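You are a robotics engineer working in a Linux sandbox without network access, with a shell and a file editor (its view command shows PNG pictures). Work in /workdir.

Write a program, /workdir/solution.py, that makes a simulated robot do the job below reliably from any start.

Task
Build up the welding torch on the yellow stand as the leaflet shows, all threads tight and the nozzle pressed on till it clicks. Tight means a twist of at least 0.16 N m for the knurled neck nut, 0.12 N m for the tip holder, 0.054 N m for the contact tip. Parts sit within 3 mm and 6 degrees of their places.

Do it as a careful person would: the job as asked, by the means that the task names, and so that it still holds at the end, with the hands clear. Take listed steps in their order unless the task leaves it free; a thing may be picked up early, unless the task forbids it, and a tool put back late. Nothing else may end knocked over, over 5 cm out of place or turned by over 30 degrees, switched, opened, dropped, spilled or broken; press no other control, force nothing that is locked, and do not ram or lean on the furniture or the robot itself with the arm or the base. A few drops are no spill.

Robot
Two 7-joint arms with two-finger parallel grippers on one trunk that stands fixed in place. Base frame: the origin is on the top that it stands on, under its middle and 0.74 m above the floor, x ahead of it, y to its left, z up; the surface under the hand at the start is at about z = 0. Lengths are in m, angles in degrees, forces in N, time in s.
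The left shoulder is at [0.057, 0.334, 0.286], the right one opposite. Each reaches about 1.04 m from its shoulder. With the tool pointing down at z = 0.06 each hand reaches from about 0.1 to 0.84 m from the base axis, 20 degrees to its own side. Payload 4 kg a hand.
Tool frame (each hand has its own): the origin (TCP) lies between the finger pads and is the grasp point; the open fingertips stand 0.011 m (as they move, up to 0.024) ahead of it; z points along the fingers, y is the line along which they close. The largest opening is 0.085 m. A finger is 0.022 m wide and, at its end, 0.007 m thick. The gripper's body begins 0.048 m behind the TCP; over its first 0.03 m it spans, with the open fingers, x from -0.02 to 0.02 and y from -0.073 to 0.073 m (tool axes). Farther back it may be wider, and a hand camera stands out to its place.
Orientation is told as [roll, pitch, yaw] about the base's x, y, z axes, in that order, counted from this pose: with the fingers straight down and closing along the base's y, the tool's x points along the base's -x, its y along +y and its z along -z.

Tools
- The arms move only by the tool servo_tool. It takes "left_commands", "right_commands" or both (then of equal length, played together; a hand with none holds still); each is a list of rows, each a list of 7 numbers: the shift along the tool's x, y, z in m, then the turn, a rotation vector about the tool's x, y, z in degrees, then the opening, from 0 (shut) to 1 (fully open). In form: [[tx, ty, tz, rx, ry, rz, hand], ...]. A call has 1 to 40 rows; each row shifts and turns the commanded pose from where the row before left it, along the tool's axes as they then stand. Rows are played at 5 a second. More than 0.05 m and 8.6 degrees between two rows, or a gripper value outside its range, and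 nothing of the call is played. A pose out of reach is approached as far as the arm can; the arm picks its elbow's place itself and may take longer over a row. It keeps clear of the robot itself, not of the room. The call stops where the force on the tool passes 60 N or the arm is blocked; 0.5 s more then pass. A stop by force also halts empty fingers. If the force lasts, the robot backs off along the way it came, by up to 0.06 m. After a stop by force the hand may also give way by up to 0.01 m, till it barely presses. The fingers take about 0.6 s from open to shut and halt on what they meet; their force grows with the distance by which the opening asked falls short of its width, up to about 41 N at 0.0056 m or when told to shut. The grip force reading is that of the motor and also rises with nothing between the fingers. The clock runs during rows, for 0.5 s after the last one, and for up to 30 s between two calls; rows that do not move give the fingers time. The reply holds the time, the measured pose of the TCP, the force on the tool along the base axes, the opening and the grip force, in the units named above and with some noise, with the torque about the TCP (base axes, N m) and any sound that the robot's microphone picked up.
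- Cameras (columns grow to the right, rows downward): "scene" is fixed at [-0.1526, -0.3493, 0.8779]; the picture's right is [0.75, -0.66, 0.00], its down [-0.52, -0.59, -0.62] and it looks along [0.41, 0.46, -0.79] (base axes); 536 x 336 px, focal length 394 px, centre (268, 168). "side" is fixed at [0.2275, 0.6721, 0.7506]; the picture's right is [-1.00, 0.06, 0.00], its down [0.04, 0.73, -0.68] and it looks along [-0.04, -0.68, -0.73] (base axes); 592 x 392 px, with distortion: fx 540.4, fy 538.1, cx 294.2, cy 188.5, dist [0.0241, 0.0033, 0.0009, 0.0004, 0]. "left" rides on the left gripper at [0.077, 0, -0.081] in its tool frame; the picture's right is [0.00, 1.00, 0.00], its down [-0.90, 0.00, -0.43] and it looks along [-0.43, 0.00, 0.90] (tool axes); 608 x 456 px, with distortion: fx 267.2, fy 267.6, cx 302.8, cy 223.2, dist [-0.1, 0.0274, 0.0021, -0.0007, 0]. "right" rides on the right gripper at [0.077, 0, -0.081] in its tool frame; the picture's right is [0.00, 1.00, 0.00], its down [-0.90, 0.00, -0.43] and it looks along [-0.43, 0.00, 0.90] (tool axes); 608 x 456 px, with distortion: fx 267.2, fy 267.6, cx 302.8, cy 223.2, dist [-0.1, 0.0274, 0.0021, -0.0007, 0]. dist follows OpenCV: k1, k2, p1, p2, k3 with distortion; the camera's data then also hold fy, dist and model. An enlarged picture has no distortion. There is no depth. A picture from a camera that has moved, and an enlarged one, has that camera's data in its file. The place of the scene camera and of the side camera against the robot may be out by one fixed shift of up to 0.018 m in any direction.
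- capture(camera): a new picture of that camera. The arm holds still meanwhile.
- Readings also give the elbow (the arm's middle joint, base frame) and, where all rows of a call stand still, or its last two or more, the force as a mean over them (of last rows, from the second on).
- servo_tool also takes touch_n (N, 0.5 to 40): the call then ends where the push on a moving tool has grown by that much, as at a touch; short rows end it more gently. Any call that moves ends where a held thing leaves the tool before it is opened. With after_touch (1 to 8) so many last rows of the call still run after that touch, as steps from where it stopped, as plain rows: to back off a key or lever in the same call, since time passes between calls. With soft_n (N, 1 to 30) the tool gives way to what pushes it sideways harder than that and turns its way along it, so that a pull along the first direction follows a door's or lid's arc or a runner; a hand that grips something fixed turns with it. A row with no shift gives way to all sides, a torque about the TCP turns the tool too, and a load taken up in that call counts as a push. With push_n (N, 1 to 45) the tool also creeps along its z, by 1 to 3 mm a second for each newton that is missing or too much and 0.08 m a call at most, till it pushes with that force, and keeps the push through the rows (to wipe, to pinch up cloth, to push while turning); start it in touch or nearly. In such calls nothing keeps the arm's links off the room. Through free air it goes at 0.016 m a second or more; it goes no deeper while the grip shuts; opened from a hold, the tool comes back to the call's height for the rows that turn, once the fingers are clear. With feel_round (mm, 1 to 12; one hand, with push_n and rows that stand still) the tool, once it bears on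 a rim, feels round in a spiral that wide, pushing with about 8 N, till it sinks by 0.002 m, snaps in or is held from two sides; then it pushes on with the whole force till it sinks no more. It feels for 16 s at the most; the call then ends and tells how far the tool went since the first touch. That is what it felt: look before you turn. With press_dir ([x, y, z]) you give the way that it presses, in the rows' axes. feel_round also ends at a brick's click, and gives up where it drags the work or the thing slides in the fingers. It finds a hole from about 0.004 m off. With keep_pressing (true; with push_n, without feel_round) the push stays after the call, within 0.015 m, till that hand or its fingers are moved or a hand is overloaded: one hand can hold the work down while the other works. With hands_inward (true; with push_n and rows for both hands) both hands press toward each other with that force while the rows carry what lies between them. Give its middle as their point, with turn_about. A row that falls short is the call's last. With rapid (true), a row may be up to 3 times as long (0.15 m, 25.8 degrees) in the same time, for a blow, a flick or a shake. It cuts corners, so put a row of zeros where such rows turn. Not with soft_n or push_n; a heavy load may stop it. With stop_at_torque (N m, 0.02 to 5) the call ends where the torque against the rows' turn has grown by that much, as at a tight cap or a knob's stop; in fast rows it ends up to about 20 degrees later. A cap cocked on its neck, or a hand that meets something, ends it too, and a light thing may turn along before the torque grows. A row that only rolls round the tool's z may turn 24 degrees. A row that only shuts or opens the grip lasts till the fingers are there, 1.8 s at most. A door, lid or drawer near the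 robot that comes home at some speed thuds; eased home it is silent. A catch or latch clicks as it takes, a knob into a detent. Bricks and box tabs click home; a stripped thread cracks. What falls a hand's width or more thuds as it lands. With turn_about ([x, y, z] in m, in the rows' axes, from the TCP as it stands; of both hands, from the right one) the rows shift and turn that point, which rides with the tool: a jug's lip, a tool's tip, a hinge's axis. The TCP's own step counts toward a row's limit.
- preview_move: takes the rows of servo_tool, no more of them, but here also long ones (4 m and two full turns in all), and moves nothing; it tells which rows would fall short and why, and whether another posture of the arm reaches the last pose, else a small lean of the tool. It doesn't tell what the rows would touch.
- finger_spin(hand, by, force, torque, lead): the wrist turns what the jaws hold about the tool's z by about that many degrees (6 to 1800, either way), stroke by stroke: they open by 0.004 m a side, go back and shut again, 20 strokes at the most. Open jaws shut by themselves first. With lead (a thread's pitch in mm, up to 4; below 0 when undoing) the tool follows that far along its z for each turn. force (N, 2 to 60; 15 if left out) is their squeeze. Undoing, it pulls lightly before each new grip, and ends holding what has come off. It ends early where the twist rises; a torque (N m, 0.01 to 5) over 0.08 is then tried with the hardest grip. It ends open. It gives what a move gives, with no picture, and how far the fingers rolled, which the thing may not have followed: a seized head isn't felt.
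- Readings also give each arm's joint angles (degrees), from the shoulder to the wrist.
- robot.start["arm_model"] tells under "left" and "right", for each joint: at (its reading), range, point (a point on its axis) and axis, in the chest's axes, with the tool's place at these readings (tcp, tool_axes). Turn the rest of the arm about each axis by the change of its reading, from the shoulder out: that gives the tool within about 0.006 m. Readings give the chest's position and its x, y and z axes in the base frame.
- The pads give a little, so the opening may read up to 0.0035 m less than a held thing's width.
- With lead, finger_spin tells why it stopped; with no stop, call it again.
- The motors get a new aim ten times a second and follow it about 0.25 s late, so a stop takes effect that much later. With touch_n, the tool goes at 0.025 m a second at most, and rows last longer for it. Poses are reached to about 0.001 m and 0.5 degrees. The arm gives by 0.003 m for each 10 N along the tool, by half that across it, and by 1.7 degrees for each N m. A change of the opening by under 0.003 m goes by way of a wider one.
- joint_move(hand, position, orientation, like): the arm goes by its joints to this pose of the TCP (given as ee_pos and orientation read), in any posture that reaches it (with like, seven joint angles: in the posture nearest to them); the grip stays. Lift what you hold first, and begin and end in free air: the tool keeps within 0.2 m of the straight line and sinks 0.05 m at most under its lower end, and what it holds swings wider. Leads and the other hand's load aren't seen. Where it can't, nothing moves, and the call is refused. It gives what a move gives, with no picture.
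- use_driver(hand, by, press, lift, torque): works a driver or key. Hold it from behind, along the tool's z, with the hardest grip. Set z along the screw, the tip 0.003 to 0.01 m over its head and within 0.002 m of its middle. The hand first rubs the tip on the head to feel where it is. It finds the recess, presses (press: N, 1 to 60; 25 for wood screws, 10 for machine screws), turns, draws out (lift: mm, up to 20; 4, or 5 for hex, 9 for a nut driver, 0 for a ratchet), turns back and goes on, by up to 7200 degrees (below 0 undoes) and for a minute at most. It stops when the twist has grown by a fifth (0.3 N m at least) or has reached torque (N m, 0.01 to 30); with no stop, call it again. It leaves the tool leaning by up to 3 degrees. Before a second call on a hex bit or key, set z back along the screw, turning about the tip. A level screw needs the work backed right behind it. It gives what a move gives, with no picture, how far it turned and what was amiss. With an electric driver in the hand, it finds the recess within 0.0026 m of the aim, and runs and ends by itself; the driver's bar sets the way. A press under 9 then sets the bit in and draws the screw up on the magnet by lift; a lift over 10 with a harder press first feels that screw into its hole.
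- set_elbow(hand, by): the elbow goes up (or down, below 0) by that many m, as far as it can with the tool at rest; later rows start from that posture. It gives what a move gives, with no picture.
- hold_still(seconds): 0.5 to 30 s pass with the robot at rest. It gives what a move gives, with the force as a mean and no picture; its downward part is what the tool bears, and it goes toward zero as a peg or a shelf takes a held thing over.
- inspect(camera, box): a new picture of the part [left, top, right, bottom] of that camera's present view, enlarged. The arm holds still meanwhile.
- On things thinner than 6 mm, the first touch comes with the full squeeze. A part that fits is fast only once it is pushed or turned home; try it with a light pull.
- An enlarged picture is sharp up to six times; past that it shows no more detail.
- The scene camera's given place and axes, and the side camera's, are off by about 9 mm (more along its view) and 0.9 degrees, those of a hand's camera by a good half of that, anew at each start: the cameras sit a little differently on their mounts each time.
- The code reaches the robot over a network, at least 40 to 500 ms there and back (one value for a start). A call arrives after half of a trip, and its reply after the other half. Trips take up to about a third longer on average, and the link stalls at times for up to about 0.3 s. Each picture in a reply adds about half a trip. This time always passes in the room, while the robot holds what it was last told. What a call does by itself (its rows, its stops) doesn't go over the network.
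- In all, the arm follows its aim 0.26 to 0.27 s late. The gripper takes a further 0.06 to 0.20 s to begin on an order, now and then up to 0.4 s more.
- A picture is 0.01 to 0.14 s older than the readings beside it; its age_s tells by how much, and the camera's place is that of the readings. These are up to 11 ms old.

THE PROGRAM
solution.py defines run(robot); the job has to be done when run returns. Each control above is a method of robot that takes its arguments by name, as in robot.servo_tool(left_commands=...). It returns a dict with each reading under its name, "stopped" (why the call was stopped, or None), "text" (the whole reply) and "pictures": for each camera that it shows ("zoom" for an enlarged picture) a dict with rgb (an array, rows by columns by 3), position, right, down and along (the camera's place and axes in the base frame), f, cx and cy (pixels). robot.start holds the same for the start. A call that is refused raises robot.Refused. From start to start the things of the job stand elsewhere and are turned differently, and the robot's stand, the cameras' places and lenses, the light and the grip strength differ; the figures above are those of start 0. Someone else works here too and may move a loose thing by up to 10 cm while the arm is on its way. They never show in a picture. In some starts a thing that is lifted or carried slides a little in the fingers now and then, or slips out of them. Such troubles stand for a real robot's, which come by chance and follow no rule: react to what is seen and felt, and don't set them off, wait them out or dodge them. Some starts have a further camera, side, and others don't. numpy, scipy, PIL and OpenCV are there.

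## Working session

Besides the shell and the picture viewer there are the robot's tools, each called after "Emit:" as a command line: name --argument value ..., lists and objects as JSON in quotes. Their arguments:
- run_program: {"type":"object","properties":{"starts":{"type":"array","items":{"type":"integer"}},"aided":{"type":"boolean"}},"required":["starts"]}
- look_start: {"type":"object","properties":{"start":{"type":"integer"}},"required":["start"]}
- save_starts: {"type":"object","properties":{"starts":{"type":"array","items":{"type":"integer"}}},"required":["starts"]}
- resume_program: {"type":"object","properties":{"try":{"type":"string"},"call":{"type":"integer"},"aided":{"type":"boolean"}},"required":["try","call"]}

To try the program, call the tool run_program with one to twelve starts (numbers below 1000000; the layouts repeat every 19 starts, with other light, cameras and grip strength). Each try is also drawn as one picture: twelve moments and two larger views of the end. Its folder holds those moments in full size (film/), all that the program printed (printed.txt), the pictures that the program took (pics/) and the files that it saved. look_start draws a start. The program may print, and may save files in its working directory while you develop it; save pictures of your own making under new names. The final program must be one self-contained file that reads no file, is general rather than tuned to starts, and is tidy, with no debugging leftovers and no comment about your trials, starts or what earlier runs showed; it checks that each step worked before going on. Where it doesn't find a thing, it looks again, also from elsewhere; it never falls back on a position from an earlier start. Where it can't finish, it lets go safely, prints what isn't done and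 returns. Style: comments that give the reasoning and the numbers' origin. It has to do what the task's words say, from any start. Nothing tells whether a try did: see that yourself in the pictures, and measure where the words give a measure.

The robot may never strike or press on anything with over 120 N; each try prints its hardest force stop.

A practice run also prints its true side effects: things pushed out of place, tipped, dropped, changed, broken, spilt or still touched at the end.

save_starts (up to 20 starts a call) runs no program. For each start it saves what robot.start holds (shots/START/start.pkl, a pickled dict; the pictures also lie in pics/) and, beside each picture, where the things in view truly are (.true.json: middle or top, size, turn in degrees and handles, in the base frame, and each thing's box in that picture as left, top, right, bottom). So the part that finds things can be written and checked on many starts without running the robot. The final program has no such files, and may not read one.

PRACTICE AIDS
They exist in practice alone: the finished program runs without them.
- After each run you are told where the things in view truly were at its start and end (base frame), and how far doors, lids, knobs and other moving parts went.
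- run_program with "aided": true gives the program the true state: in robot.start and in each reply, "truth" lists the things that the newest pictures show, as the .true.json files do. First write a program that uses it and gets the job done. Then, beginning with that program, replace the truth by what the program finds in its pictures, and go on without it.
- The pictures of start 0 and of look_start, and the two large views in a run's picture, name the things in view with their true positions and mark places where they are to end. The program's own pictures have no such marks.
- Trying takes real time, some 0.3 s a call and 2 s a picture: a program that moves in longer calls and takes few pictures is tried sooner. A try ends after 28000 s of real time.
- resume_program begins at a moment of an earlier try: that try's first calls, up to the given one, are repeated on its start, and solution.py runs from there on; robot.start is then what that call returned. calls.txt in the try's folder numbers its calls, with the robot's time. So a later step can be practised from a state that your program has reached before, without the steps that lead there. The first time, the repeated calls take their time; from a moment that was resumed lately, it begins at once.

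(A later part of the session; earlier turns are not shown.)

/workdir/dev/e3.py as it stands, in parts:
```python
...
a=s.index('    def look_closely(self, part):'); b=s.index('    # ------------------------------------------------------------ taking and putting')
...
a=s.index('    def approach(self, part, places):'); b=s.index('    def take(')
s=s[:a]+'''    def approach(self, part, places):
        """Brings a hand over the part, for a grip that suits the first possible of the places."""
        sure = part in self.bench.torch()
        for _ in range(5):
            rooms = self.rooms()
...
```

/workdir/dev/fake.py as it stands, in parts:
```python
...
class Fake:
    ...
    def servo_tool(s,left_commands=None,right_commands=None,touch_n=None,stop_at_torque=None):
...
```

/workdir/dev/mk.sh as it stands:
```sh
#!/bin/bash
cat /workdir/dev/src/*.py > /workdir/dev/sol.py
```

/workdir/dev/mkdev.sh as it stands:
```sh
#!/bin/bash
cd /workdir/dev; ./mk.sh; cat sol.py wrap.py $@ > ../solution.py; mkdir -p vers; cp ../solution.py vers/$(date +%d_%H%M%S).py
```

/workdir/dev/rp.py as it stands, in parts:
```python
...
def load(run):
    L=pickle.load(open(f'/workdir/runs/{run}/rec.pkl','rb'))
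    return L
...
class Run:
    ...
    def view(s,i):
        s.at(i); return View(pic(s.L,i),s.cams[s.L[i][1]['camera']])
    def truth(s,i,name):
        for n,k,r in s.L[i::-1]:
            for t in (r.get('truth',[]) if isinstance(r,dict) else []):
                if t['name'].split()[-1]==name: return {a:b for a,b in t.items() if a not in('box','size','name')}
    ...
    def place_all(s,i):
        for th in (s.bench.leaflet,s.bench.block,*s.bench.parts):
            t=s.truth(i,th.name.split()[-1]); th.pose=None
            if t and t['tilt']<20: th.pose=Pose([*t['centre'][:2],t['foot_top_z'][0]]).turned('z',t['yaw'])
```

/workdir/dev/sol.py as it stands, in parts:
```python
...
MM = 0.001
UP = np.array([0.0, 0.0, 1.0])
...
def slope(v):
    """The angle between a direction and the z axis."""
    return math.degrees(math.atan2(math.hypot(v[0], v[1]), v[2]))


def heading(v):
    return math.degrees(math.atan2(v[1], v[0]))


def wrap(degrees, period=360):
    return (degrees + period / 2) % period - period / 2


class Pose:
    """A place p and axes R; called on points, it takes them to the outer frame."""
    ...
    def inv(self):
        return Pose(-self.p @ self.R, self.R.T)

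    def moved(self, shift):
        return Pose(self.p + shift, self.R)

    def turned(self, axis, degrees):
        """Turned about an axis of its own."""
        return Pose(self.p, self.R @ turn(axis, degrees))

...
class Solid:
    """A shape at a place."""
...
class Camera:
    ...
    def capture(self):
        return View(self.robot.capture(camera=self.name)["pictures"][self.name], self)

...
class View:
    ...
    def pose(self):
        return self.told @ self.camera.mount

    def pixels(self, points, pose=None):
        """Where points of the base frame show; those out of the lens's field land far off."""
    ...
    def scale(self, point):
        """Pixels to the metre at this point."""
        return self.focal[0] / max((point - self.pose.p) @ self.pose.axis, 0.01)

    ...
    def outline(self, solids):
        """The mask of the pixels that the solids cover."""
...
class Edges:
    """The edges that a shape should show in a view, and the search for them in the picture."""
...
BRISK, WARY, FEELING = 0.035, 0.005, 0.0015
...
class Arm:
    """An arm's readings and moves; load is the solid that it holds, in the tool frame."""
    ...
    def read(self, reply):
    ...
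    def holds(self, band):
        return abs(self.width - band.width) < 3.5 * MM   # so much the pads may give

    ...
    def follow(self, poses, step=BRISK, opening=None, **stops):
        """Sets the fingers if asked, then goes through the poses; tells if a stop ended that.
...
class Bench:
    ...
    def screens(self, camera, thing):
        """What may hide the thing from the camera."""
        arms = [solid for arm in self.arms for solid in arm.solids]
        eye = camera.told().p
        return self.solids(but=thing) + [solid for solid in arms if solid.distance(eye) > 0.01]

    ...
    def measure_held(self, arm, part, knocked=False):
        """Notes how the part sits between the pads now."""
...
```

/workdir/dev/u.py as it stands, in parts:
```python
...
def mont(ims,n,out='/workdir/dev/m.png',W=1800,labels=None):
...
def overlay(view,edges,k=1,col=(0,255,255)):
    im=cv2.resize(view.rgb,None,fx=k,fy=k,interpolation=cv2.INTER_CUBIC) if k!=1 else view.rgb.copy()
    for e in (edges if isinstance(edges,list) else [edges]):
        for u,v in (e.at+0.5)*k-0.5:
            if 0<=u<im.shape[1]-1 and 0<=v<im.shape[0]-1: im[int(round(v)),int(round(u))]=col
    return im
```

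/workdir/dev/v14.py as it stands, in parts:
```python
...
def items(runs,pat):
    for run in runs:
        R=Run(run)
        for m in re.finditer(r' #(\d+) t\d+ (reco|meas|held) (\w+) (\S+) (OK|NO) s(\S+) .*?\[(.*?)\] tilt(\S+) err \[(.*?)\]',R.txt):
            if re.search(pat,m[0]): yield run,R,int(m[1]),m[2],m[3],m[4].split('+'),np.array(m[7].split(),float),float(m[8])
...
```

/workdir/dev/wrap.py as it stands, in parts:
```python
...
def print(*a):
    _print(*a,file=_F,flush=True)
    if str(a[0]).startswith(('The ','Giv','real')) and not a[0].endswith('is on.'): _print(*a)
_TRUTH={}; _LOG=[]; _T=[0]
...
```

```bash
cd /workdir/runs; for s in 0 3 5 12; do echo == $s; grep -v "reco " 024_start$s/log.txt | awk '/^PLAN gas nozzle/{p=1} p' | cut -c1-170 | head -24; done
```

```text
== 0
PLAN gas nozzle right lean -10 [0.2075 0.2857 0.0296] q [72. 61. 59. 11. 63. 74.]
PLAN gas nozzle right lean -10 [0.2075 0.2857 0.0296] q [72. 61. 59. 11. 63. 74.]
 #327 t958 held nozzle ri OK s0.60 sh0.79 c0.67 alt0.00 [0.3107 0.2099 0.1266] tilt0.3 err [-0.3 -0.1  0.6] T0 0.2s
   #330 t968 servo r [0.3101, 0.2092, 0.0294] F [0.1, -0.1, 0.1] T [0.01, 0.01, -0.02] w 0.0268 row 9: TOUCH
PLAN contact tip left lean -20 [ 0.19   -0.0914  0.0495] q [-77.  49.  86.   7.  64.  14.]
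PLAN contact tip left lean -20 [ 0.1909 -0.0906  0.0495] q [-76.  49.  86.   6.  65.  12.]
PLAN contact tip left lean -20 [ 0.192  -0.0905  0.0495] q [-76.  49.  85.   5.  65.  10.]
 #368 t1090 held tip le OK s0.65 sh0.84 c0.62 alt0.00 [ 0.1903 -0.0397  0.2583] tilt0.3 err [-0.7  0.3  0.3] T1 0.3s
   #372 t1098 servo l [0.205, -0.0474, 0.2537] F [-0.4, 0.8, 0.0] T [0.02, 0.0, 0.0] w 0.0101 row 6: TOUCH
   #374 t1102 servo l [0.205, -0.0442, 0.2517] F [0.2, 0.2, 0.6] T [-0.01, 0.05, 0.01] w 0.0101 row 6: TOUCH
 #378 t1106 meas tip le+sc OK s0.79 sh0.90 c0.86 alt0.00 [ 0.1901 -0.0401  0.228 ] tilt0.2 err [ 0.1 -0.1  0. ] T0 0.8s
STROKES right lean 0 z 0.2446 arc 285
The contact tip holds a twist of 0.10 N m.
 #418 t1266 meas tip ri+sc OK s0.82 sh0.82 c0.81 alt0.00 [ 0.1902 -0.0398  0.2231] tilt2.0 err [ 0.2  0.2 -0.9] T0 0.6s
The contact tip is on.
PLAN gas nozzle right lean 0 [0.31   0.2105 0.0311] q [  65.   55.   72.    0.   53. -133.]
 #427 t1295 held nozzle ri+sc OK s0.62 sh0.92 c0.71 alt0.00 [ 0.1881 -0.0402  0.3162] tilt0.4 err [-0.9 -0.2  1.2] T0 1.1s
 #430 t1300 held nozzle ri+sc OK s0.64 sh0.92 c0.62 alt0.00 [ 0.1905 -0.0405  0.3141] tilt0.2 err [-0.5 -0.5  1.1] T0 1.1s
 #433 t1305 held nozzle ri+sc OK s0.60 sh0.92 c0.70 alt0.00 [ 0.1899 -0.04    0.3142] tilt0.2 err [-0.1 -1.   1.2] T0 1.4s
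   #437 t1320 servo r [0.1905, -0.039, 0.2179] F [0.2, 0.6, -1.8] T [0.03, 0.0, -0.02] w 0.0269 row 22: TOUCH
   #438 t1322 servo r [0.1907, -0.0384, 0.2165] F [-0.5, 0.2, 0.0] T [0.01, 0.04, -0.01] w 0.0269 row 6: TOUCH
 #442 t1326 meas nozzle ri+sc OK s0.88 sh1.00 c0.66 alt0.00 [ 0.1901 -0.0378  0.2191] tilt2.0 err [0.1 0.2 0.1] T2 0.8s
   #445 t1337 servo r [0.1896, -0.0399, 0.2662] F [0.4, -1.0, 2.2] T [-0.05, -0.01, -0.02] w 0.0101 heard: snap row 21: TOUCH
 #449 t1341 meas nozzle ri+sc OK s0.86 sh1.00 c0.68 alt0.00 [ 0.1906 -0.0389  0.2081] tilt0.7 err [ 0.6  1.1 -0.9] T0 0.8s
== 3
PLAN gas nozzle right lean 0 [ 0.3579 -0.0444  0.03  ] q [  44.   38.  113.    0.   29. -131.]
   #397 t1002 servo r [0.3564, -0.0438, 0.1222] F [-0.6, -0.1, 0.8] T [0.0, -0.03, 0.02] w 0.0002 row 8: the held thing left the tool
The gas nozzle: it slipped out of the fingers.
 #403 t1018 meas nozzle si NO s0.18 sh1.00 c0.18 alt0.00 [ 0.1893 -0.1397  0.2125] tilt1.2 err [-171.7 -108.7  178.5] T0 0.3s
 #404 t1018 meas nozzle si NO s0.14 sh1.00 c0.13 alt0.00 [ 0.1905 -0.1408  0.2493] tilt0.8 err [-170.5 -109.8  215.3] T0 0.3s
PLAN gas nozzle right lean 0 [ 0.3605 -0.0294  0.033 ] q [ 45.  39. 110.   0.  31.   1.]
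 #421 t1058 held nozzle ri+si OK s0.83 sh1.00 c0.67 alt0.44 [ 0.1905 -0.1391  0.3171] tilt0.4 err [1.5 0.9 2.1] T0 1.3s
   #425 t1070 servo r [0.1895, -0.1402, 0.2204] F [0.0, 0.7, 0.6] T [-0.05, 0.0, 0.03] w 0.027 row 22: TOUCH
 #430 t1076 meas nozzle ri+si OK s0.90 sh1.00 c0.70 alt0.00 [ 0.1904 -0.1396  0.2155] tilt0.3 err [1.4 0.4 1.5] T0 0.8s
   #433 t1085 servo r [0.1897, -0.14, 0.2662] F [0.1, 0.1, 1.5] T [0.0, 0.03, 0.04] w 0.0099 heard: snap row 19: TOUCH
 #437 t1089 meas nozzle ri+si OK s0.90 sh1.00 c0.71 alt0.00 [ 0.1908 -0.1395  0.2101] tilt0.1 err [0.8 0.5 2.1] T0 0.8s
The gas nozzle is on.
The torch is built up.
real 1026 cpu 94 sim 1096.6 calls 440
== 5
PLAN gas nozzle right lean 0 [ 0.4321 -0.0132  0.03  ] q [  40.   44.   97.    0.   38. -113.]
 #357 t930 held nozzle ri+sc OK s0.66 sh0.96 c0.73 alt0.43 [ 0.4389 -0.1113  0.3154] tilt0.2 err [-1.1  0.7  0.4] T0 1.4s
   #361 t944 servo r [0.4403, -0.1093, 0.2175] F [-0.7, 0.4, -0.9] T [0.04, 0.01, 0.02] w 0.0269 row 23: TOUCH
 #366 t950 meas nozzle ri+le OK s0.89 sh1.00 c0.82 alt0.00 [ 0.4401 -0.1098  0.2144] tilt0.9 err [-0.9  0.2 -0.6] T0 0.8s
   #369 t960 servo r [0.4423, -0.1083, 0.266] F [-0.1, 0.7, 1.1] T [-0.02, 0.02, -0.02] w 0.0097 heard: snap row 21: TOUCH
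 #373 t964 meas nozzle ri+le OK s0.90 sh1.00 c0.75 alt0.00 [ 0.44   -0.1095  0.2085] tilt0.3 err [0.  0.5 0.5] T0 0.7s
The gas nozzle is on.
The torch is built up.
real 895 cpu 68 sim 975.5 calls 376
== 12
PLAN gas nozzle right lean 0 [0.2147 0.119  0.03  ] q [  71.   43.  100.    0.   36. -128.]
 #357 t965 held nozzle ri+sc OK s0.57 sh0.99 c0.70 alt0.00 [ 0.2401 -0.1447  0.2832] tilt1.3 err [ 2.1 -1.7  3.2] T1 1.3s
 #360 t969 held nozzle ri+sc OK s0.63 sh1.00 c0.72 alt0.00 [ 0.2373 -0.1379  0.3128] tilt0.3 err [0.3 0.1 1.8] T1 1.2s
 #363 t972 held nozzle ri+sc OK s0.62 sh1.00 c0.71 alt0.00 [ 0.2411 -0.1397  0.3145] tilt0.2 err [0.1 0.3 1.5] T1 1.2s
   #367 t986 servo r [0.2398, -0.1406, 0.2497] F [0.0, -0.5, 0.8] T [-0.01, 0.0, -0.03] w 0.0267 row 22: TOUCH
   #368 t988 servo r [0.2399, -0.1399, 0.2497] F [0.4, -0.6, 0.7] T [-0.06, -0.01, 0.01] w 0.0267 row 5: TOUCH
 #372 t991 meas nozzle ri+sc OK s0.49 sh1.00 c0.76 alt0.00 [ 0.2396 -0.1416  0.2179] tilt2.4 err [ 2.6 -1.6 -1.1] T6 0.6s
   #375 t1002 servo r [0.2439, -0.1373, 0.2663] F [0.2, 0.3, 3.6] T [-0.01, 0.06, -0.01] w 0.0097 heard: snap row 20: TOUCH
 #379 t1007 meas nozzle ri+sc OK s0.82 sh1.00 c0.77 alt0.00 [ 0.2407 -0.1406  0.2085] tilt0.8 err [ 0.7 -0.6  0.5] T0 0.7s
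The gas nozzle is on.
The torch is built up.
real 953 cpu 68 sim 1016.6 calls 382
```

```bash
cd /workdir/dev; cat mkres.py; cat x1.py; grep -n "push_n" *.py old/* 2>/dev/null | cut -c1-170 | head
```

```text
"""python mkres.py RUN CALL > res.py : text of a dev helper that rebuilds the Job at that moment"""
import sys
from rp import *
R=Run(sys.argv[1]); i=int(sys.argv[2]); R.place_all(i); B=R.bench
P=lambda p:(p.p.round(6).tolist(),p.R.round(8).tolist())
print(f'''
def resume_job(robot,done):
    robot.start=dict(robot.start); robot.start["pictures"]={{n:robot.capture(camera=n)["pictures"][n] for n in {list(R.cams)}}}
    J=Job(robot); B=J.bench
    for c in B.cameras: c.mount=Pose(*{ {n:P(c.mount) for n,c in R.cams.items()} }[c.name]); c.calibrated=True
    D={ {t.name:P(t.pose) for t in (B.stand,B.leaflet,B.block,*B.parts) if t.pose} }
    for t in (B.stand,B.leaflet,B.block,*B.parts): t.pose=Pose(*D[t.name]) if t.name in D else None
    B.outline=np.float32(B.stand.pose([[-.64,-.3,0],[.64,-.3,0],[.64,.55,0],[-.64,.55,0]])[:,:2])
    for arm in J.arms:
        outward = np.r_[-60 * arm.side, DRAWN_IN, 0]
        if Room(arm, B).is_free(arm.lookout, outward, ON_THE_WAY): arm.aside = outward
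    del J.undone[:done]
    return J
''')
def _run(robot):
    J=resume_job(robot,5); B=J.bench; arm=J.arms[1]; tip,noz=B.parts[5:]; tip.pose=None; arm.opening=0
    arm.load=Solid(tip.shape,arm.tool.inv()@Pose(arm.tool(UP*0.033),arm.tool.R@FINGERS_DOWN))
    base=Pose((0.44,-0.11,0),turn('z',-150)@FINGERS_DOWN); X,Y=base.R[:,0],base.R[:,1]
    def at(x,y,foot): return base.moved(X*x*MM+Y*y*MM+UP*(foot+0.033))
    def loc(): d=arm.tool.p-base.p; return np.round(np.array([d@X,d@Y,d[2]-0.033])*1e3,1)
    def F(): return np.round([arm.force@X,arm.force@Y,arm.force[2]],1)
    def tr(n='contact tip'): t=_TRUTH[n]; return t['centre'],t['tilt']
    for x,y in ((0,0),(1,0),(0,1.5),(2.5,0),(0,-2.5),(-1.5,0),(0,0)):
        arm.follow([arm.tool.moved(UP*0.004),at(x,y,0.218)],WARY)
        arm.follow([at(x,y,0.217)],FEELING)
        t=arm.follow([at(x,y,0.207)],FEELING,touch_n=2.5); print('The peck',x,y,t,loc(),F(),tr())
        here=arm.tool
        for s in (1.5,-1.5):
            arm.follow([here.moved(Y*s*MM)]*3,FEELING); print('The     side',s,loc(),F())
        arm.follow([here],FEELING)
    arm.follow([arm.tool.moved(UP*0.004),at(3,1,0.218)],WARY); arm.follow([at(3,1,0.207)],FEELING,touch_n=2.5); print('The before feel',loc(),F(),tr())
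    r=robot.servo_tool(right_commands=[[0]*7]*5,push_n=6,feel_round=4); arm.read(r); print('The feel',r['stopped'],loc(),F(),tr())
    arm.follow([arm.tool.moved(UP*0.006),at(0,0,0.218)],FEELING); arm.follow([at(0,0,0.207)],FEELING,touch_n=2.5)
    J.release(arm,tip,0.05); print('The released',tr())
    torch=J.torch_place(noz); arm,tool,opening,place=J.approach(noz,[torch]); J.take(arm,noz,tool,opening); goal=J.aim(arm,noz,torch)
    def tf(foot): return goal.moved(UP*(foot-goal.p[2]))@arm.load.pose.inv()
    arm.follow([tf(0.22)],WARY,touch_n=3); arm.follow([tf(0.189)],FEELING,touch_n=2.5)
    for foot in np.arange(0.188,0.166,-0.001):
        arm.follow([tf(foot)]*3,FEELING); print('The nozzle',round(foot,4),round(arm.tool(arm.load.pose.p)[2],4),arm.force,arm.heard,_TRUTH['gas nozzle']['foot_top_z'])
        if arm.force[2]>13: break
    J.release(arm,noz,torch.lift); J.find_on_torch(noz); print('The nozzle at',noz.pose and noz.pose.p,tr('gas nozzle'))
    J.fasten(noz); print('The end',tr('gas nozzle'))
t3.py:13:        A.still(push_n=10,feel_round=3,tag='feel'); side(robot,S+Z*0.12,8)
t5.py:6:    B.still(push_n=5,feel_round=3,press_dir=pd,tag='feel'); side(robot,S+Z*0.15,3)
x1.py:18:    r=robot.servo_tool(right_commands=[[0]*7]*5,push_n=6,feel_round=4); arm.read(r); print('The feel',r['stopped'],loc(),F(),tr())
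```

```bash
cd /workdir/dev; cat > x2.py <<'E'
def _run(robot):
    robot.start=dict(robot.start); robot.start["pictures"]={"right":robot.capture(camera="right")["pictures"]["right"]}
    arm=Arm(robot,'right'); arm.opening=0
    def tr(): t=_TRUTH['torch neck']; return f"foot {t['foot_top_z'][0]} yaw {t['yaw']} tilt {t['tilt']} xy {t['centre'][:2]}"
    def regrip(p): return Pose(p).turned('z',_TRUTH['torch neck']['yaw']).inv()@arm.tool
    grip=regrip((0.4405,-0.110,0.097))
    cases=[(0,0,-11),(1,0,5),(0,1,-5),(-1,-1,8),(0,-1.6,0),(1.6,0.5,3)]
    for method in 'ABC':
        for dx,dy,dyaw in cases:
            foot=(arm.tool@grip.inv()).p; grip=regrip((foot[0],foot[1],_TRUTH['torch neck']['foot_top_z'][0]))
            N=Pose((0.44+dx*MM,-0.11+dy*MM,0.1)).turned('z',-2+dyaw)
            arm.follow([arm.tool.moved(UP*((N@grip).p[2]-arm.tool.p[2])),N@grip],WARY); arm.follow([N@grip],WARY)
            arm.follow([N.moved(-UP*0.024)@grip],FEELING,touch_n=2.5); a=tr(); z0=arm.tool.p[2]
            here=arm.tool@grip.inv(); angles=np.r_[0:14:2,14:-14:-2,-14:1:2]
            if _TRUTH['torch neck']['foot_top_z'][0]<0.085: print('The',method,dx,dy,dyaw,'direct'); continue
            try:
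                if method=='A': st=arm.follow([here.moved(-UP*0.005).turned('z',x)@grip for x in angles],FEELING,stop_at_torque=2)
                else: st=arm.follow([here.turned('z',x)@grip for x in angles],FEELING,push_n=7,press_dir=(-arm.tool.R[2]).tolist(),**({'soft_n':1.5} if method=='C' else {}))
            except robot.Refused as e: print('The refused',e); break
            b=tr(); F,T=arm.force,arm.torque; dz=arm.tool.p[2]-z0
            arm.follow([arm.tool.moved(-UP*0.024)],FEELING,touch_n=6)
            print('The',method,dx,dy,dyaw,'|',a,'|',b,st,f'dz {dz*1e3:.1f}',F,T[2],'|',tr()[:20])
E
./mkdev.sh x2.py
```

```text
(no output)
```

Emit:
resume_program --try "024_start10" --call 70 --aided true

```text
start 10: the program ran to its end; ended at 378 s after 91 calls; force stops 0; side effects: ts neck is still touched; picture: runs/025_start10/film.png
truly, at the start (base frame, m): torch neck middle [0.713, -0.175, 0.065], turned -9.0 degrees; insulator middle [0.052, -0.091, 0.007], turned -121.0 degrees; gas diffuser middle [0.537, -0.067, 0.007], turned 106.0 degrees; knurled neck nut middle [0.154, -0.213, 0.01], turned 23.0 degrees; tip holder middle [0.757, -0.251, 0.014], turned -90.0 degrees; contact tip middle [0.512, -0.051, 0.005], turned -127.0 degrees; gas nozzle middle [0.247, -0.094, 0.034], turned 162.0 degrees; leaflet middle [0.422, 0.238, 0.133], turned -17.0 degrees; nylon block middle [0.684, -0.17, 0.012], turned -9.0 degrees
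truly, at the end (base frame, m): torch neck middle [0.439, -0.11, 0.138], turned 3.0 degrees; insulator middle [0.052, -0.091, 0.007], turned -121.0 degrees; gas diffuser middle [0.537, -0.067, 0.007], turned 106.0 degrees; knurled neck nut middle [0.154, -0.213, 0.01], turned 23.0 degrees; tip holder middle [0.757, -0.251, 0.014], turned -90.0 degrees; contact tip middle [0.512, -0.051, 0.005], turned -127.0 degrees; gas nozzle middle [0.247, -0.094, 0.034], turned 162.0 degrees; nylon block middle [0.684, -0.17, 0.012], turned -9.0 degrees; leaflet middle [0.422, 0.238, 0.133], turned -17.0 degrees
real 335 cpu 1 sim 378.3 calls 92
```

```bash
cd /workdir/runs/025_start10; grep -v "^   #" log.txt | cut -c1-250
```

```text
The A 0 0 -11 | foot 0.097 yaw -13.0 tilt 1 xy [0.44, -0.109] | foot 0.097 yaw -12.0 tilt 1 xy [0.441, -0.109] False dz -0.3 [-1.5 -1.2  9.9] 0.07 | foot 0.097 yaw -12.0
The A 1 0 5 | foot 0.094 yaw 3.0 tilt 1 xy [0.441, -0.11] | foot 0.09 yaw 4.0 tilt 0 xy [0.44, -0.11] False dz -4.6 [-0.3  0.1 -3. ] -0.32 | foot 0.089 yaw 4.0 t
The A 0 1 -5 | foot 0.097 yaw -8.0 tilt 1 xy [0.439, -0.109] | foot 0.097 yaw -9.0 tilt 1 xy [0.44, -0.108] False dz -0.1 [-0.4  0.1  7.6] 0.02 | foot 0.097 yaw -8.0 
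The A -1 -1 8 | foot 0.097 yaw 5.0 tilt 1 xy [0.438, -0.111] | foot 0.092 yaw 4.0 tilt 3 xy [0.438, -0.111] False dz -4.6 [-1.2  1.   0.4] -0.2 | foot 0.092 yaw 3.0 t
The A 0 -1.6 0 | foot 0.094 yaw -2.0 tilt 3 xy [0.438, -0.111] | foot 0.09 yaw 4.0 tilt 1 xy [0.44, -0.111] False dz -4.8 [-0.1  0.2 -2.5] -0.23 | foot 0.09 yaw 3.0 ti
The A 1.6 0.5 3 | foot 0.097 yaw 1.0 tilt 1 xy [0.442, -0.11] | foot 0.097 yaw 0.0 tilt 1 xy [0.443, -0.109] False dz -0.2 [-0.5 -0.9  7.9] -0.01 | foot 0.097 yaw 0.0 t
The B 0 0 -11 | foot 0.097 yaw -13.0 tilt 2 xy [0.44, -0.11] | foot 0.096 yaw -13.0 tilt 2 xy [0.441, -0.11] False dz 0.2 [0.8 0.9 4.9] -0.04 | foot 0.097 yaw -13.0
The B 1 0 5 | foot 0.097 yaw 3.0 tilt 2 xy [0.442, -0.111] | foot 0.096 yaw 3.0 tilt 2 xy [0.443, -0.11] False dz -0.1 [-0.5 -1.   6.7] 0.01 | foot 0.096 yaw 3.0 t
The B 0 1 -5 | foot 0.097 yaw -7.0 tilt 2 xy [0.44, -0.11] | foot 0.096 yaw -7.0 tilt 2 xy [0.44, -0.109] False dz -0.3 [0.1 1.2 8. ] -0.02 | foot 0.096 yaw -7.0 
The B -1 -1 8 | foot 0.097 yaw 6.0 tilt 2 xy [0.438, -0.112] | foot 0.086 yaw 3.0 tilt 3 xy [0.439, -0.111] False dz -10.9 [1.7 2.3 3.6] -0.23 | foot 0.083 yaw 2.0 t
The B 0 -1.6 0 | foot 0.096 yaw -4.0 tilt 5 xy [0.438, -0.112] | foot 0.095 yaw -4.0 tilt 5 xy [0.439, -0.112] False dz -0.1 [-1.3 -1.   5.3] 0.05 | foot 0.096 yaw -4.0 
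The B 1.6 0.5 3 | foot 0.096 yaw 1.0 tilt 5 xy [0.44, -0.111] | foot 0.096 yaw 1.0 tilt 5 xy [0.441, -0.11] False dz -0.3 [0.3 0.5 5.3] 0.01 | foot 0.096 yaw 1.0 t
The C 0 0 -11 | foot 0.096 yaw -13.0 tilt 5 xy [0.437, -0.11] | foot 0.096 yaw -13.0 tilt 5 xy [0.437, -0.11] False dz 0.0 [0.6 1.5 6.8] 0.01 | foot 0.096 yaw -13.0
The C 1 0 5 | foot 0.095 yaw 3.0 tilt 5 xy [0.438, -0.112] | foot 0.095 yaw 3.0 tilt 5 xy [0.438, -0.113] False dz 0.0 [-0.3 -1.6  6.1] -0.01 | foot 0.096 yaw 3.0 t
The C 0 1 -5 | foot 0.096 yaw -7.0 tilt 4 xy [0.437, -0.11] | foot 0.096 yaw -7.0 tilt 5 xy [0.437, -0.109] False dz 0.0 [-0.6  0.3  5. ] 0.01 | foot 0.096 yaw -7.0 
The C -1 -1 8 | foot 0.096 yaw 6.0 tilt 4 xy [0.436, -0.112] | foot 0.086 yaw 2.0 tilt 3 xy [0.438, -0.111] False dz -10.7 [0.7 0.7 5.5] -0.15 | foot 0.083 yaw 2.0 t
The C 0 -1.6 0 | foot 0.096 yaw -3.0 tilt 5 xy [0.437, -0.113] | foot 0.083 yaw 3.0 tilt 2 xy [0.438, -0.111] False dz -13.4 [3.8 1.1 4.7] -0.17 | foot 0.083 yaw 3.0 t
The C 1.6 0.5 3 | foot 0.096 yaw -2.0 tilt 5 xy [0.437, -0.11] | foot 0.083 yaw 3.0 tilt 1 xy [0.439, -0.11] False dz -13.7 [2.  1.5 4.4] -0.21 | foot 0.083 yaw 3.0 t
real 335 cpu 1 sim 378.3 calls 92
```

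```bash
cd /workdir/dev; cat > x2.py <<'E'
def _run(robot):
    robot.start=dict(robot.start); robot.start["pictures"]={"right":robot.capture(camera="right")["pictures"]["right"]}
    arm=Arm(robot,'right'); arm.opening=0
    def tr(): t=_TRUTH['torch neck']; return f"foot {t['foot_top_z'][0]} yaw {t['yaw']} tilt {t['tilt']}"
    grip=Pose((0.4405,-0.109,0.097)).turned('z',-13).inv()@arm.tool
    def at(): N=arm.tool@grip.inv(); return f"{np.round((N.p-(0.44,-0.11,0.097))*1e3,1)} {heading(N.R[:,0])+2:.1f}"
    cases=[(0,y,0) for y in (0,0.6,1.2,1.8,-0.6,-1.2,-1.8,-2.4)]+[(x,0,0) for x in (0.6,1.2,1.8,-0.6,-1.2,-1.8,-2.4)]+[(0,0,a) for a in (4,7,10,-4,-7,-10)]
    for method,cs in (('S',cases),('F',[(0,2.5,0),(2.5,0,3),(-2,-2,-3)])):
        for dx,dy,dyaw in cs:
            N=Pose((0.44+dx*MM,-0.11+dy*MM,0.1)).turned('z',-2+dyaw)
            arm.follow([arm.tool.moved(UP*((N@grip).p[2]-arm.tool.p[2]))],FEELING); arm.follow([N@grip],WARY); arm.follow([N.moved(-UP*0.002)@grip],WARY); a=at()
            k=dict(push_n=7,press_dir=(-arm.tool.R[2]).tolist(),**({'soft_n':1} if method=='S' else {'feel_round':4}))
            st=arm.read(robot.servo_tool(right_commands=[[0]*7]*10,**k))
            print('The',method,dx,dy,dyaw,'|',a,'|',at(),tr(),st,arm.force,arm.torque[2],_T[0])
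E
./mkdev.sh x2.py
```

```text
(no output)
```

Emit:
resume_program --try "024_start10" --call 70 --aided true

```text
start 10: the program ran to its end; ended at 351 s after 97 calls; force stops 0; side effects: ts neck is still touched; picture: runs/026_start10/film.png
truly, at the start (base frame, m): torch neck middle [0.713, -0.175, 0.065], turned -9.0 degrees; insulator middle [0.052, -0.091, 0.007], turned -121.0 degrees; gas diffuser middle [0.537, -0.067, 0.007], turned 106.0 degrees; knurled neck nut middle [0.154, -0.213, 0.01], turned 23.0 degrees; tip holder middle [0.757, -0.251, 0.014], turned -90.0 degrees; contact tip middle [0.512, -0.051, 0.005], turned -127.0 degrees; gas nozzle middle [0.247, -0.094, 0.034], turned 162.0 degrees; leaflet middle [0.422, 0.238, 0.133], turned -17.0 degrees; nylon block middle [0.684, -0.17, 0.012], turned -9.0 degrees
truly, at the end (base frame, m): torch neck middle [0.431, -0.111, 0.146], turned 0.0 degrees; insulator middle [0.052, -0.091, 0.007], turned -121.0 degrees; gas diffuser middle [0.537, -0.067, 0.007], turned 106.0 degrees; knurled neck nut middle [0.154, -0.213, 0.01], turned 23.0 degrees; tip holder middle [0.757, -0.251, 0.014], turned -90.0 degrees; contact tip middle [0.512, -0.051, 0.005], turned -127.0 degrees; gas nozzle middle [0.247, -0.094, 0.034], turned 162.0 degrees; nylon block middle [0.684, -0.17, 0.012], turned -9.0 degrees; leaflet middle [0.422, 0.238, 0.133], turned -17.0 degrees
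real 293 cpu 1 sim 350.5 calls 98
```

```bash
cd /workdir/runs/026_start10; grep -v "^   #" log.txt | cut -c1-250
```

```text
The S 0 0 0 | [-0.3 -0.3  0.8] 0.1 | [  0.3   0.4 -13.6] 0.2 foot 0.083 yaw -1.0 tilt 0 None [-0.6  0.2  7.2] -0.02 155.9
The S 0 0.6 0 | [0.4 0.7 0.7] 0.3 | [ -0.    0.2 -13.8] 0.3 foot 0.083 yaw -1.0 tilt 0 None [-1.3 -1.   7.1] 0.0 164.1
The S 0 1.2 0 | [0.2 1.8 1.4] 0.0 | [1.  2.1 0.1] -0.0 foot 0.097 yaw -1.0 tilt 1 None [-0.5 -0.3  5.5] -0.01 172.4
The S 0 1.8 0 | [1.6 1.7 1.4] -0.1 | [1.8 2.4 0.2] -0.1 foot 0.097 yaw -1.0 tilt 1 None [-0.1 -0.8  5.4] 0.01 179.0
The S 0 -0.6 0 | [-0.9 -0.1  0.9] -0.1 | [ -0.4   0.1 -13.8] -0.0 foot 0.083 yaw -1.0 tilt 0 None [-0.3  1.5  4.6] 0.02 185.2
The S 0 -1.2 0 | [-0.6 -0.9 -0.1] -0.0 | [ -0.6   0.2 -13.5] 0.1 foot 0.083 yaw -1.0 tilt 1 None [-1.   0.5  5.3] 0.01 193.4
The S 0 -1.8 0 | [-0.4 -2.7  1.1] 0.1 | [ 0.  -2.2  0.2] 0.1 foot 0.097 yaw 0.0 tilt 1 None [-0.6 -0.3  7.3] -0.03 201.4
The S 0 -2.4 0 | [ 0.5 -2.1  1. ] -0.4 | [ 1.3 -1.6  0.4] -0.3 foot 0.097 yaw -1.0 tilt 1 None [-1.5 -1.1  5.2] -0.02 207.7
The S 0.6 0 0 | [ 1.1 -0.4  1.1] -0.3 | [1.  0.1 0.1] -0.1 foot 0.097 yaw -1.0 tilt 2 None [-1.3 -0.9  7.1] 0.0 214.0
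The S 1.2 0 0 | [1.7 0.1 1. ] -0.2 | [1.9 0.5 0.2] -0.2 foot 0.096 yaw -1.0 tilt 2 None [-1.2 -0.5  7.1] -0.03 220.2
The S 1.8 0 0 | [ 2.  -0.4  1.2] 0.4 | [ 2.5 -0.2  0.2] 0.4 foot 0.097 yaw 0.0 tilt 1 None [-0.8 -0.3  4.3] 0.02 226.5
The S -0.6 0 0 | [-0.5 -0.   1.8] -0.1 | [ -0.4   0.2 -13.6] -0.1 foot 0.083 yaw -1.0 tilt 1 None [-0.6  0.   5.6] -0.01 232.7
The S -1.2 0 0 | [-2.   0.1  0.8] 0.2 | [ -1.2   0.4 -13.5] 0.2 foot 0.083 yaw 0.0 tilt 1 None [ 0.4 -0.3  6.6] -0.05 241.0
The S -1.8 0 0 | [-1.4  0.1  1.5] -0.3 | [ -1.1   0.3 -13.4] -0.2 foot 0.083 yaw -1.0 tilt 2 None [-0.7 -0.6  4.9] -0.02 249.0
The S -2.4 0 0 | [-2.7  0.1  1.5] -0.1 | [ -1.    0.4 -13.5] -0.1 foot 0.083 yaw 0.0 tilt 2 None [1.6 0.2 7.1] -0.01 257.1
The S 0 0 4 | [0.2 0.  1.5] 4.0 | [ 0.2 -0.   0.1] 3.9 foot 0.096 yaw 4.0 tilt 2 None [-1.2 -0.4  5.6] -0.01 265.1
The S 0 0 7 | [ 0.  -0.3  0.3] 6.9 | [ 0.4 -0.2 -0. ] 6.9 foot 0.096 yaw 7.0 tilt 2 None [ 0.  -0.1  4.8] -0.03 271.3
The S 0 0 10 | [ 0.5 -0.2  0.7] 10.1 | [0.8 0.1 0.2] 10.1 foot 0.096 yaw 10.0 tilt 2 None [-0.6 -0.1  5. ] 0.0 277.9
The S 0 0 -4 | [-0.2  0.3  0.5] -4.4 | [0.4 0.7 0.1] -4.4 foot 0.097 yaw -5.0 tilt 2 None [-0.3 -0.3  4.3] 0.02 284.4
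The S 0 0 -7 | [-0.4  0.4  0.3] -7.2 | [-0.2  0.5 -0.1] -7.2 foot 0.096 yaw -7.0 tilt 2 None [-1.2 -0.4  5.4] 0.0 290.7
The S 0 0 -10 | [-0.5  0.6  0.9] -9.9 | [-0.3  0.7  0.3] -9.9 foot 0.097 yaw -10.0 tilt 2 None [ 0.6 -0.1  5. ] 0.0 297.1
The F 0 2.5 0 | [-0.1  2.4  1.2] 0.2 | [ -0.7   0.1 -13.8] 0.1 foot 0.083 yaw 0.0 tilt 1 stopped in row 10 (right hand): it sank and bears again, or is held from two sides; the commanded pose is now the measured one [0.2 0.  0.3] -0.02 306.4
The F 2.5 0 3 | [ 1.9 -0.4  0.4] 3.0 | [ 2.8  0.5 -0.3] 4.0 foot 0.096 yaw 5.0 tilt 5 None [-0.6 -0.2  5.3] 0.02 329.3
The F -2 -2 -3 | [-1.8 -2.4  1.1] -3.0 | [-7.3 -1.  -6.4] -3.0 foot 0.089 yaw 0.0 tilt 11 stopped in row 10 (right hand): it sank and bears again, or is held from two sides; the commanded pose is now the measured one [-0.3 -0.4  0.3] 0.01 350.5
real 293 cpu 1 sim 350.5 calls 98
```

```bash
cd /workdir/dev; cat rp.py v14.py v16.py u.py ed.py | cut -c1-260
```

```text
"""Helpers to read a recorded run."""
from u import *
def load(run):
    L=pickle.load(open(f'/workdir/runs/{run}/rec.pkl','rb'))
    return L
def dec(r):
    r=dict(r); r['pictures']={c:{**p,'rgb':cv2.imdecode(p['rgb'],1)} for c,p in r.get('pictures',{}).items()}; return r
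def pic(L,i):
    return list(dec(L[i][2])['pictures'].values())[0]
import re,sol
from sol import *
class Run:
    def __init__(s,name):
        s.L=load(name); s.start=dec(s.L[0][2]); s.txt=''.join(open(f).read() for f in glob.glob(f'/workdir/runs/{name}/[lp]*.txt'))
        s.arms={n:Arm(s,n) for n in('left','right')}; s.bench=Bench(s,list(s.arms.values())); s.cams={c.name:c for c in s.bench.cameras}
        num=lambda t:np.array([float(x) for x in t.split()])
        m=re.search(r'CAL \[(.*?)\] (\S+)',s.txt)
        if m: s.bench.stand.pose=Pose(num(m[1])).turned('z',float(m[2]))
        for n,a,b in re.findall(r'\n    (left|right|scene|side) \[(.*?)\] \[(.*?)\]',s.txt):
            s.cams[n].mount=Pose(num(a)*MM,rotation(np.radians(num(b)))); s.cams[n].calibrated=True
        s.parts={p.name.split()[-1]:p for p in s.bench.parts}
    def at(s,i):
        for n,k,r in s.L[:i+1]:
            if isinstance(r,dict) and 'left_ee_pos' in r:
                last=r
        for a in s.arms.values(): a.read(last)
    def view(s,i):
        s.at(i); return View(pic(s.L,i),s.cams[s.L[i][1]['camera']])
    def truth(s,i,name):
        for n,k,r in s.L[i::-1]:
            for t in (r.get('truth',[]) if isinstance(r,dict) else []):
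                if t['name'].split()[-1]==name: return {a:b for a,b in t.items() if a not in('box','size','name')}
    def calls(s,a,b):
        for i in range(a,b):
            n,k,r=s.L[i]; h=k.get('hand') or ('left' if 'left_commands' in k else 'right')
            print(i,n[:7],{x[:7]:(y if 'commands' not in x else len(y)) for x,y in k.items() if x not in('position','orientation','like')},*([r['time'],r[h+'_ee_pos'],r[h+'_orientation'],r[h+'_wrist_force'],r[h+'_torque'],r[h+'_width'],r['stopped'] and r['stop
    def place_all(s,i):
        for th in (s.bench.leaflet,s.bench.block,*s.bench.parts):
            t=s.truth(i,th.name.split()[-1]); th.pose=None
            if t and t['tilt']<20: th.pose=Pose([*t['centre'][:2],t['foot_top_z'][0]]).turned('z',t['yaw'])
from rp import *
import re
def items(runs,pat):
    for run in runs:
        R=Run(run)
        for m in re.finditer(r' #(\d+) t\d+ (reco|meas|held) (\w+) (\S+) (OK|NO) s(\S+) .*?\[(.*?)\] tilt(\S+) err \[(.*?)\]',R.txt):
            if re.search(pat,m[0]): yield run,R,int(m[1]),m[2],m[3],m[4].split('+'),np.array(m[7].split(),float),float(m[8])
if __name__=='__main__':
  ims=[];lab=[];seen=set()
  for run,R,i,kind,name,cams,mid,tilt in items(['022_start9','022_start14'],'reco (tip|nozzle) (ri|le) OK'):
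    key=(run,name,round(tilt))
    if key in seen: continue
    seen.add(key); part=R.parts[name]; v=R.view(i); R.place_all(i); pose=R.bench.recognise(v,part,mid,0.005); f=fit([v],part,pose)
    c=v.pixels(mid); r=int(part.shape.radius*v.scale(mid)*1.05); k=max(1,round(280/r))
    im=overlay(v,Edges(v,part.shape,f.pose),k); x,y=np.int32(c*k); ims.append(im[max(0,y-r*k):y+r*k,max(0,x-r*k):x+r*k]); lab.append(f'{run} {i}')
    print(key,[t['size'] for t in R.L[i][2].get('truth',R.L[i-1][2].get('truth')) if name in t['name']])
  mont(ims,3,labels=lab,W=1600)
"""held-measurement test set"""
from v14 import *
import sys,os
rng=np.random.default_rng(int(sys.argv[2]) if len(sys.argv)>2 else 0); mode=sys.argv[1]
LOC=[]; _l=sol.locate
def loc(*a): f=_l(*a); LOC.append(f); return f
sol.locate=loc
runs=sorted(os.path.basename(os.path.dirname(p)) for p in glob.glob('/workdir/runs/%s*/rec.pkl'%(sys.argv[3] if len(sys.argv)>3 else '022')))
E=[]
for run,R,i,kind,name,cams,mid,tilt in items(runs,'meas|held'):
    R.at(i); part=R.parts[name]; t=R.truth(i,name)
    arm=min(R.arms.values(),key=lambda a:norm(a.tool.p-t['centre']))
    if not arm.holds(part.band) or t['tilt']>12 or norm(arm.tool.p-t['centre'])>0.05: continue
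    R.place_all(i); part.pose=None; B=R.bench
    c=arm.tool(arm.tool.inv()(t['centre'])*(1,0,1)); pads=Pose(c).turned('z',heading(arm.tool.R[:,1])-90)
    true=Pose(c).turned('z',t['yaw'])@Pose(-part.shape.middle)
    d=np.array([rng.normal()*0.3,0,rng.choice([0,4,9]),0,0,0.]) if mode=='a' else np.array([rng.uniform(-5,5),0,rng.uniform(-4,8),0,rng.uniform(-10,10),0])
    prior=pads.nudged(d)@pads.inv()@true
    arm.load=Solid(part.shape,arm.tool.inv()@prior)
    views=[R.view(j) for j in range(i-len(cams)+1,i+1)]
    for v in views: v.screens=[s for s in B.screens(v.camera,part) if v.outline([s]).any()]
    B.close_ups=lambda *a:views; del LOC[:]
    B.measure_held(arm,part); P=arm.tool@arm.load.pose
    def err(P): return np.r_[pads.inv()(P(part.shape.middle))[[0,2]]*1e3,np.degrees(P.axis@pads.R[:,0])].round(1)
    e=err(P); E.append((name,len(views),*e)); sh=[round(Edges(v,part.shape,true).share,2) for v in views]
    if np.abs(e).max()>(1.9 if mode=='a' else 2.2) and (mode=='a' or len(views)>1): print(run[4:],i,name,cams,*sh,'T',t['tilt'],'prior',err(prior),'->',e,'|',*[f'{f.form:.2f} {err(f.pose)}' for f in LOC])
for n in R.parts:
    for k in (1,2):
        e=np.array([x[2:] for x in E if x[:2]==(n,k)])
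        if len(e): print(n,k,len(e),'mean',e.mean(0).round(1),'rms',np.sqrt((e**2).mean(0)).round(1))
import pickle,numpy as np,cv2,json,glob
from PIL import Image
np.set_printoptions(precision=4,suppress=True,linewidth=170)
def mont(ims,n,out='/workdir/dev/m.png',W=1800,labels=None):
    w=max(i.shape[1] for i in ims);h=max(i.shape[0] for i in ims)
    M=np.zeros((h*((len(ims)+n-1)//n),w*n,3),np.uint8)
    for k,i in enumerate(ims):
        i=np.ascontiguousarray(i).copy()
        if i.ndim==2: i=np.dstack([i]*3)
        if labels: cv2.putText(i,str(labels[k]),(3,int(14*max(1,w*n/W))),0,0.5*max(1,w*n/W),(255,255,0),1,cv2.LINE_AA)
        M[k//n*h:k//n*h+i.shape[0],k%n*w:k%n*w+i.shape[1]]=i
    if M.shape[1]>W: M=cv2.resize(M,None,fx=W/M.shape[1],fy=W/M.shape[1],interpolation=cv2.INTER_AREA)
    Image.fromarray(M).save(out)
def loadpic(f):
    d=json.load(open(f[:-4]+'.json')); d={k:(np.array(v) if isinstance(v,list) else v) for k,v in d.items()}
    d['rgb']=np.array(Image.open(f).convert('RGB')); return d
def overlay(view,edges,k=1,col=(0,255,255)):
    im=cv2.resize(view.rgb,None,fx=k,fy=k,interpolation=cv2.INTER_CUBIC) if k!=1 else view.rgb.copy()
    for e in (edges if isinstance(edges,list) else [edges]):
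        for u,v in (e.at+0.5)*k-0.5:
            if 0<=u<im.shape[1]-1 and 0<=v<im.shape[0]-1: im[int(round(v)),int(round(u))]=col
    return im
import glob
def sub(a,b,n=1):
    fs=[f for f in sorted(glob.glob('/workdir/dev/src/*.py')) if a in open(f).read()]
    assert len(fs)==1,(fs,a); s=open(fs[0]).read(); assert s.count(a)==n,(s.count(a),a); open(fs[0],'w').write(s.replace(a,b))
def between(f,a,b,new):
    f=glob.glob(f'/workdir/dev/src/{f}*')[0]
    s=open(f).read(); i=s.index(a); j=s.index(b,i) if b else len(s); open(f,'w').write(s[:i]+new+s[j:])
```

```bash
cd /workdir/dev; export OMP_NUM_THREADS=1 OPENBLAS_NUM_THREADS=1; cat > v17.py <<'E'
"""neck roll in hand"""
from v14 import *
import os
runs=sorted(os.path.basename(os.path.dirname(p)) for p in glob.glob('/workdir/runs/02[24]*/rec.pkl'))
ims=[];lab=[];D=[]
for run,R,i,kind,name,cams,mid,tilt in items(runs,'(meas|held) neck'):
    R.at(i); part=R.parts[name]; t=R.truth(i,name)
    arm=min(R.arms.values(),key=lambda a:norm(a.tool.p-t['centre']))
    if not arm.holds(part.band) or mid[2]<0.2: continue
    R.place_all(i); part.pose=None; B=R.bench
    true=Pose(mid).turned('z',t['yaw'])@Pose(-part.shape.middle)
    arm.load=Solid(part.shape,arm.tool.inv()@true.turned('z',7))
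    views=[R.view(j) for j in range(i-len(cams)+1,i+1)]
    for v in views: v.screens=[s for s in B.screens(v.camera,part) if v.outline([s]).any()]
    B.close_ups=lambda *a:views
    B.measure_held(arm,part); P=arm.tool@arm.load.pose
    e=wrap(heading(P.R[:,0])-t['yaw'],180)
    print(run,i,cams,f'err {e:.1f}',[f"az {wrap(heading(P.inv()(v.pose.p)),180):.0f} el {90-slope(P.inv()(v.pose.p)):.0f} d {norm(P.inv()(v.pose.p)):.2f}" for v in views])
    if abs(e)>4.5 or len(D)==0:
      for v in views:
        c=v.pixels(P(UP*0.008)); r=int(0.016*v.scale(P.p)); k=max(1,round(150/r))
        im=overlay(v,Edges(v,part.shape,P),k); x,y=np.int32(c*k); ims.append(cv2.resize(im[max(0,y-r*k):y+r*k,max(0,x-r*k):x+r*k],(300,300))); lab.append(f'{run[4:]} {i} {e:.0f}')
    D.append(e)
mont(ims[:24],6,labels=lab)
E
python v17.py
```

```text
022_start0 70 ['le', 'sc'] err 4.8 ['az 32 el 71 d 0.18', 'az -53 el 56 d 0.86']
022_start14 82 ['ri', 'le'] err 6.1 ['az -4 el 82 d 0.16', 'az -81 el 48 d 0.59']
022_start14 124 ['ri', 'le'] err 23.0 ['az -22 el 82 d 0.16', 'az 84 el 48 d 0.59']
022_start2 78 ['ri', 'le'] err -0.4 ['az 12 el 69 d 0.18', 'az 88 el 49 d 0.58']
022_start2 104 ['ri', 'sc'] err -10.3 ['az 19 el 70 d 0.18', 'az -41 el 50 d 0.81']
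022_start3 64 ['ri', 'si'] err 0.4 ['az 12 el 56 d 0.16', 'az -48 el 55 d 1.00']
022_start3 164 ['ri', 'si'] err 2.4 ['az 8 el 59 d 0.17', 'az -53 el 58 d 1.00']
022_start3 346 ['ri', 'si'] err 0.0 ['az -56 el 56 d 0.16', 'az 64 el 55 d 1.00']
022_start5 60 ['ri', 'sc'] err -0.1 ['az 16 el 69 d 0.18', 'az -33 el 33 d 0.86']
022_start9 76 ['ri', 'le'] err 6.7 ['az -9 el 81 d 0.18', 'az -82 el 48 d 0.60']
024_start0 70 ['le', 'sc'] err -14.3 ['az 51 el 70 d 0.18', 'az -34 el 56 d 0.86']
024_start0 73 ['le', 'sc'] err 11.4 ['az 25 el 71 d 0.18', 'az -73 el 56 d 0.86']
024_start0 76 ['le', 'sc'] err 5.3 ['az 32 el 70 d 0.18', 'az -44 el 56 d 0.86']
024_start0 102 ['le', 'sc'] err 8.4 ['az 28 el 71 d 0.18', 'az -63 el 57 d 0.86']
024_start0 105 ['le', 'sc'] err 5.7 ['az 31 el 70 d 0.18', 'az -47 el 56 d 0.86']
024_start10 60 ['ri', 'le'] err -1.4 ['az 13 el 69 d 0.17', 'az -88 el 49 d 0.58']
024_start10 63 ['ri', 'le'] err 1.5 ['az 11 el 69 d 0.17', 'az -85 el 48 d 0.58']
024_start10 66 ['ri', 'le'] err 2.7 ['az 10 el 69 d 0.17', 'az -82 el 48 d 0.58']
024_start10 92 ['ri', 'sc'] err -2.0 ['az 14 el 69 d 0.17', 'az -37 el 39 d 1.25']
024_start10 95 ['ri', 'le'] err -0.1 ['az 12 el 69 d 0.17', 'az 88 el 48 d 0.58']
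024_start10 150 ['ri', 'sc'] err -0.4 ['az 4 el 57 d 0.16', 'az -42 el 39 d 1.25']
024_start10 153 ['ri', 'le'] err 2.3 ['az 1 el 57 d 0.16', 'az 89 el 48 d 0.58']
024_start10 156 ['ri', 'sc'] err -0.5 ['az 4 el 57 d 0.16', 'az -46 el 39 d 1.25']
024_start12 61 ['ri', 'sc'] err 1.2 ['az 89 el 49 d 0.16', 'az 37 el 37 d 0.96']
024_start3 63 ['ri', 'si'] err 0.6 ['az 13 el 56 d 0.16', 'az -46 el 56 d 0.99']
024_start3 66 ['ri', 'si'] err 2.3 ['az 12 el 56 d 0.16', 'az -44 el 55 d 0.99']
024_start5 60 ['ri', 'sc'] err -1.1 ['az 16 el 70 d 0.17', 'az -32 el 33 d 0.86']
024_start5 86 ['ri', 'sc'] err -1.6 ['az 16 el 69 d 0.17', 'az -33 el 33 d 0.85']
024_start8 61 ['ri', 'le'] err 7.6 ['az 38 el 75 d 0.18', 'az -82 el 48 d 0.59']
024_start8 91 ['ri', 'le'] err 3.0 ['az 42 el 74 d 0.18', 'az -76 el 47 d 0.59']
024_start8 94 ['ri', 'le'] err 1.0 ['az 43 el 74 d 0.18', 'az -71 el 48 d 0.59']
```

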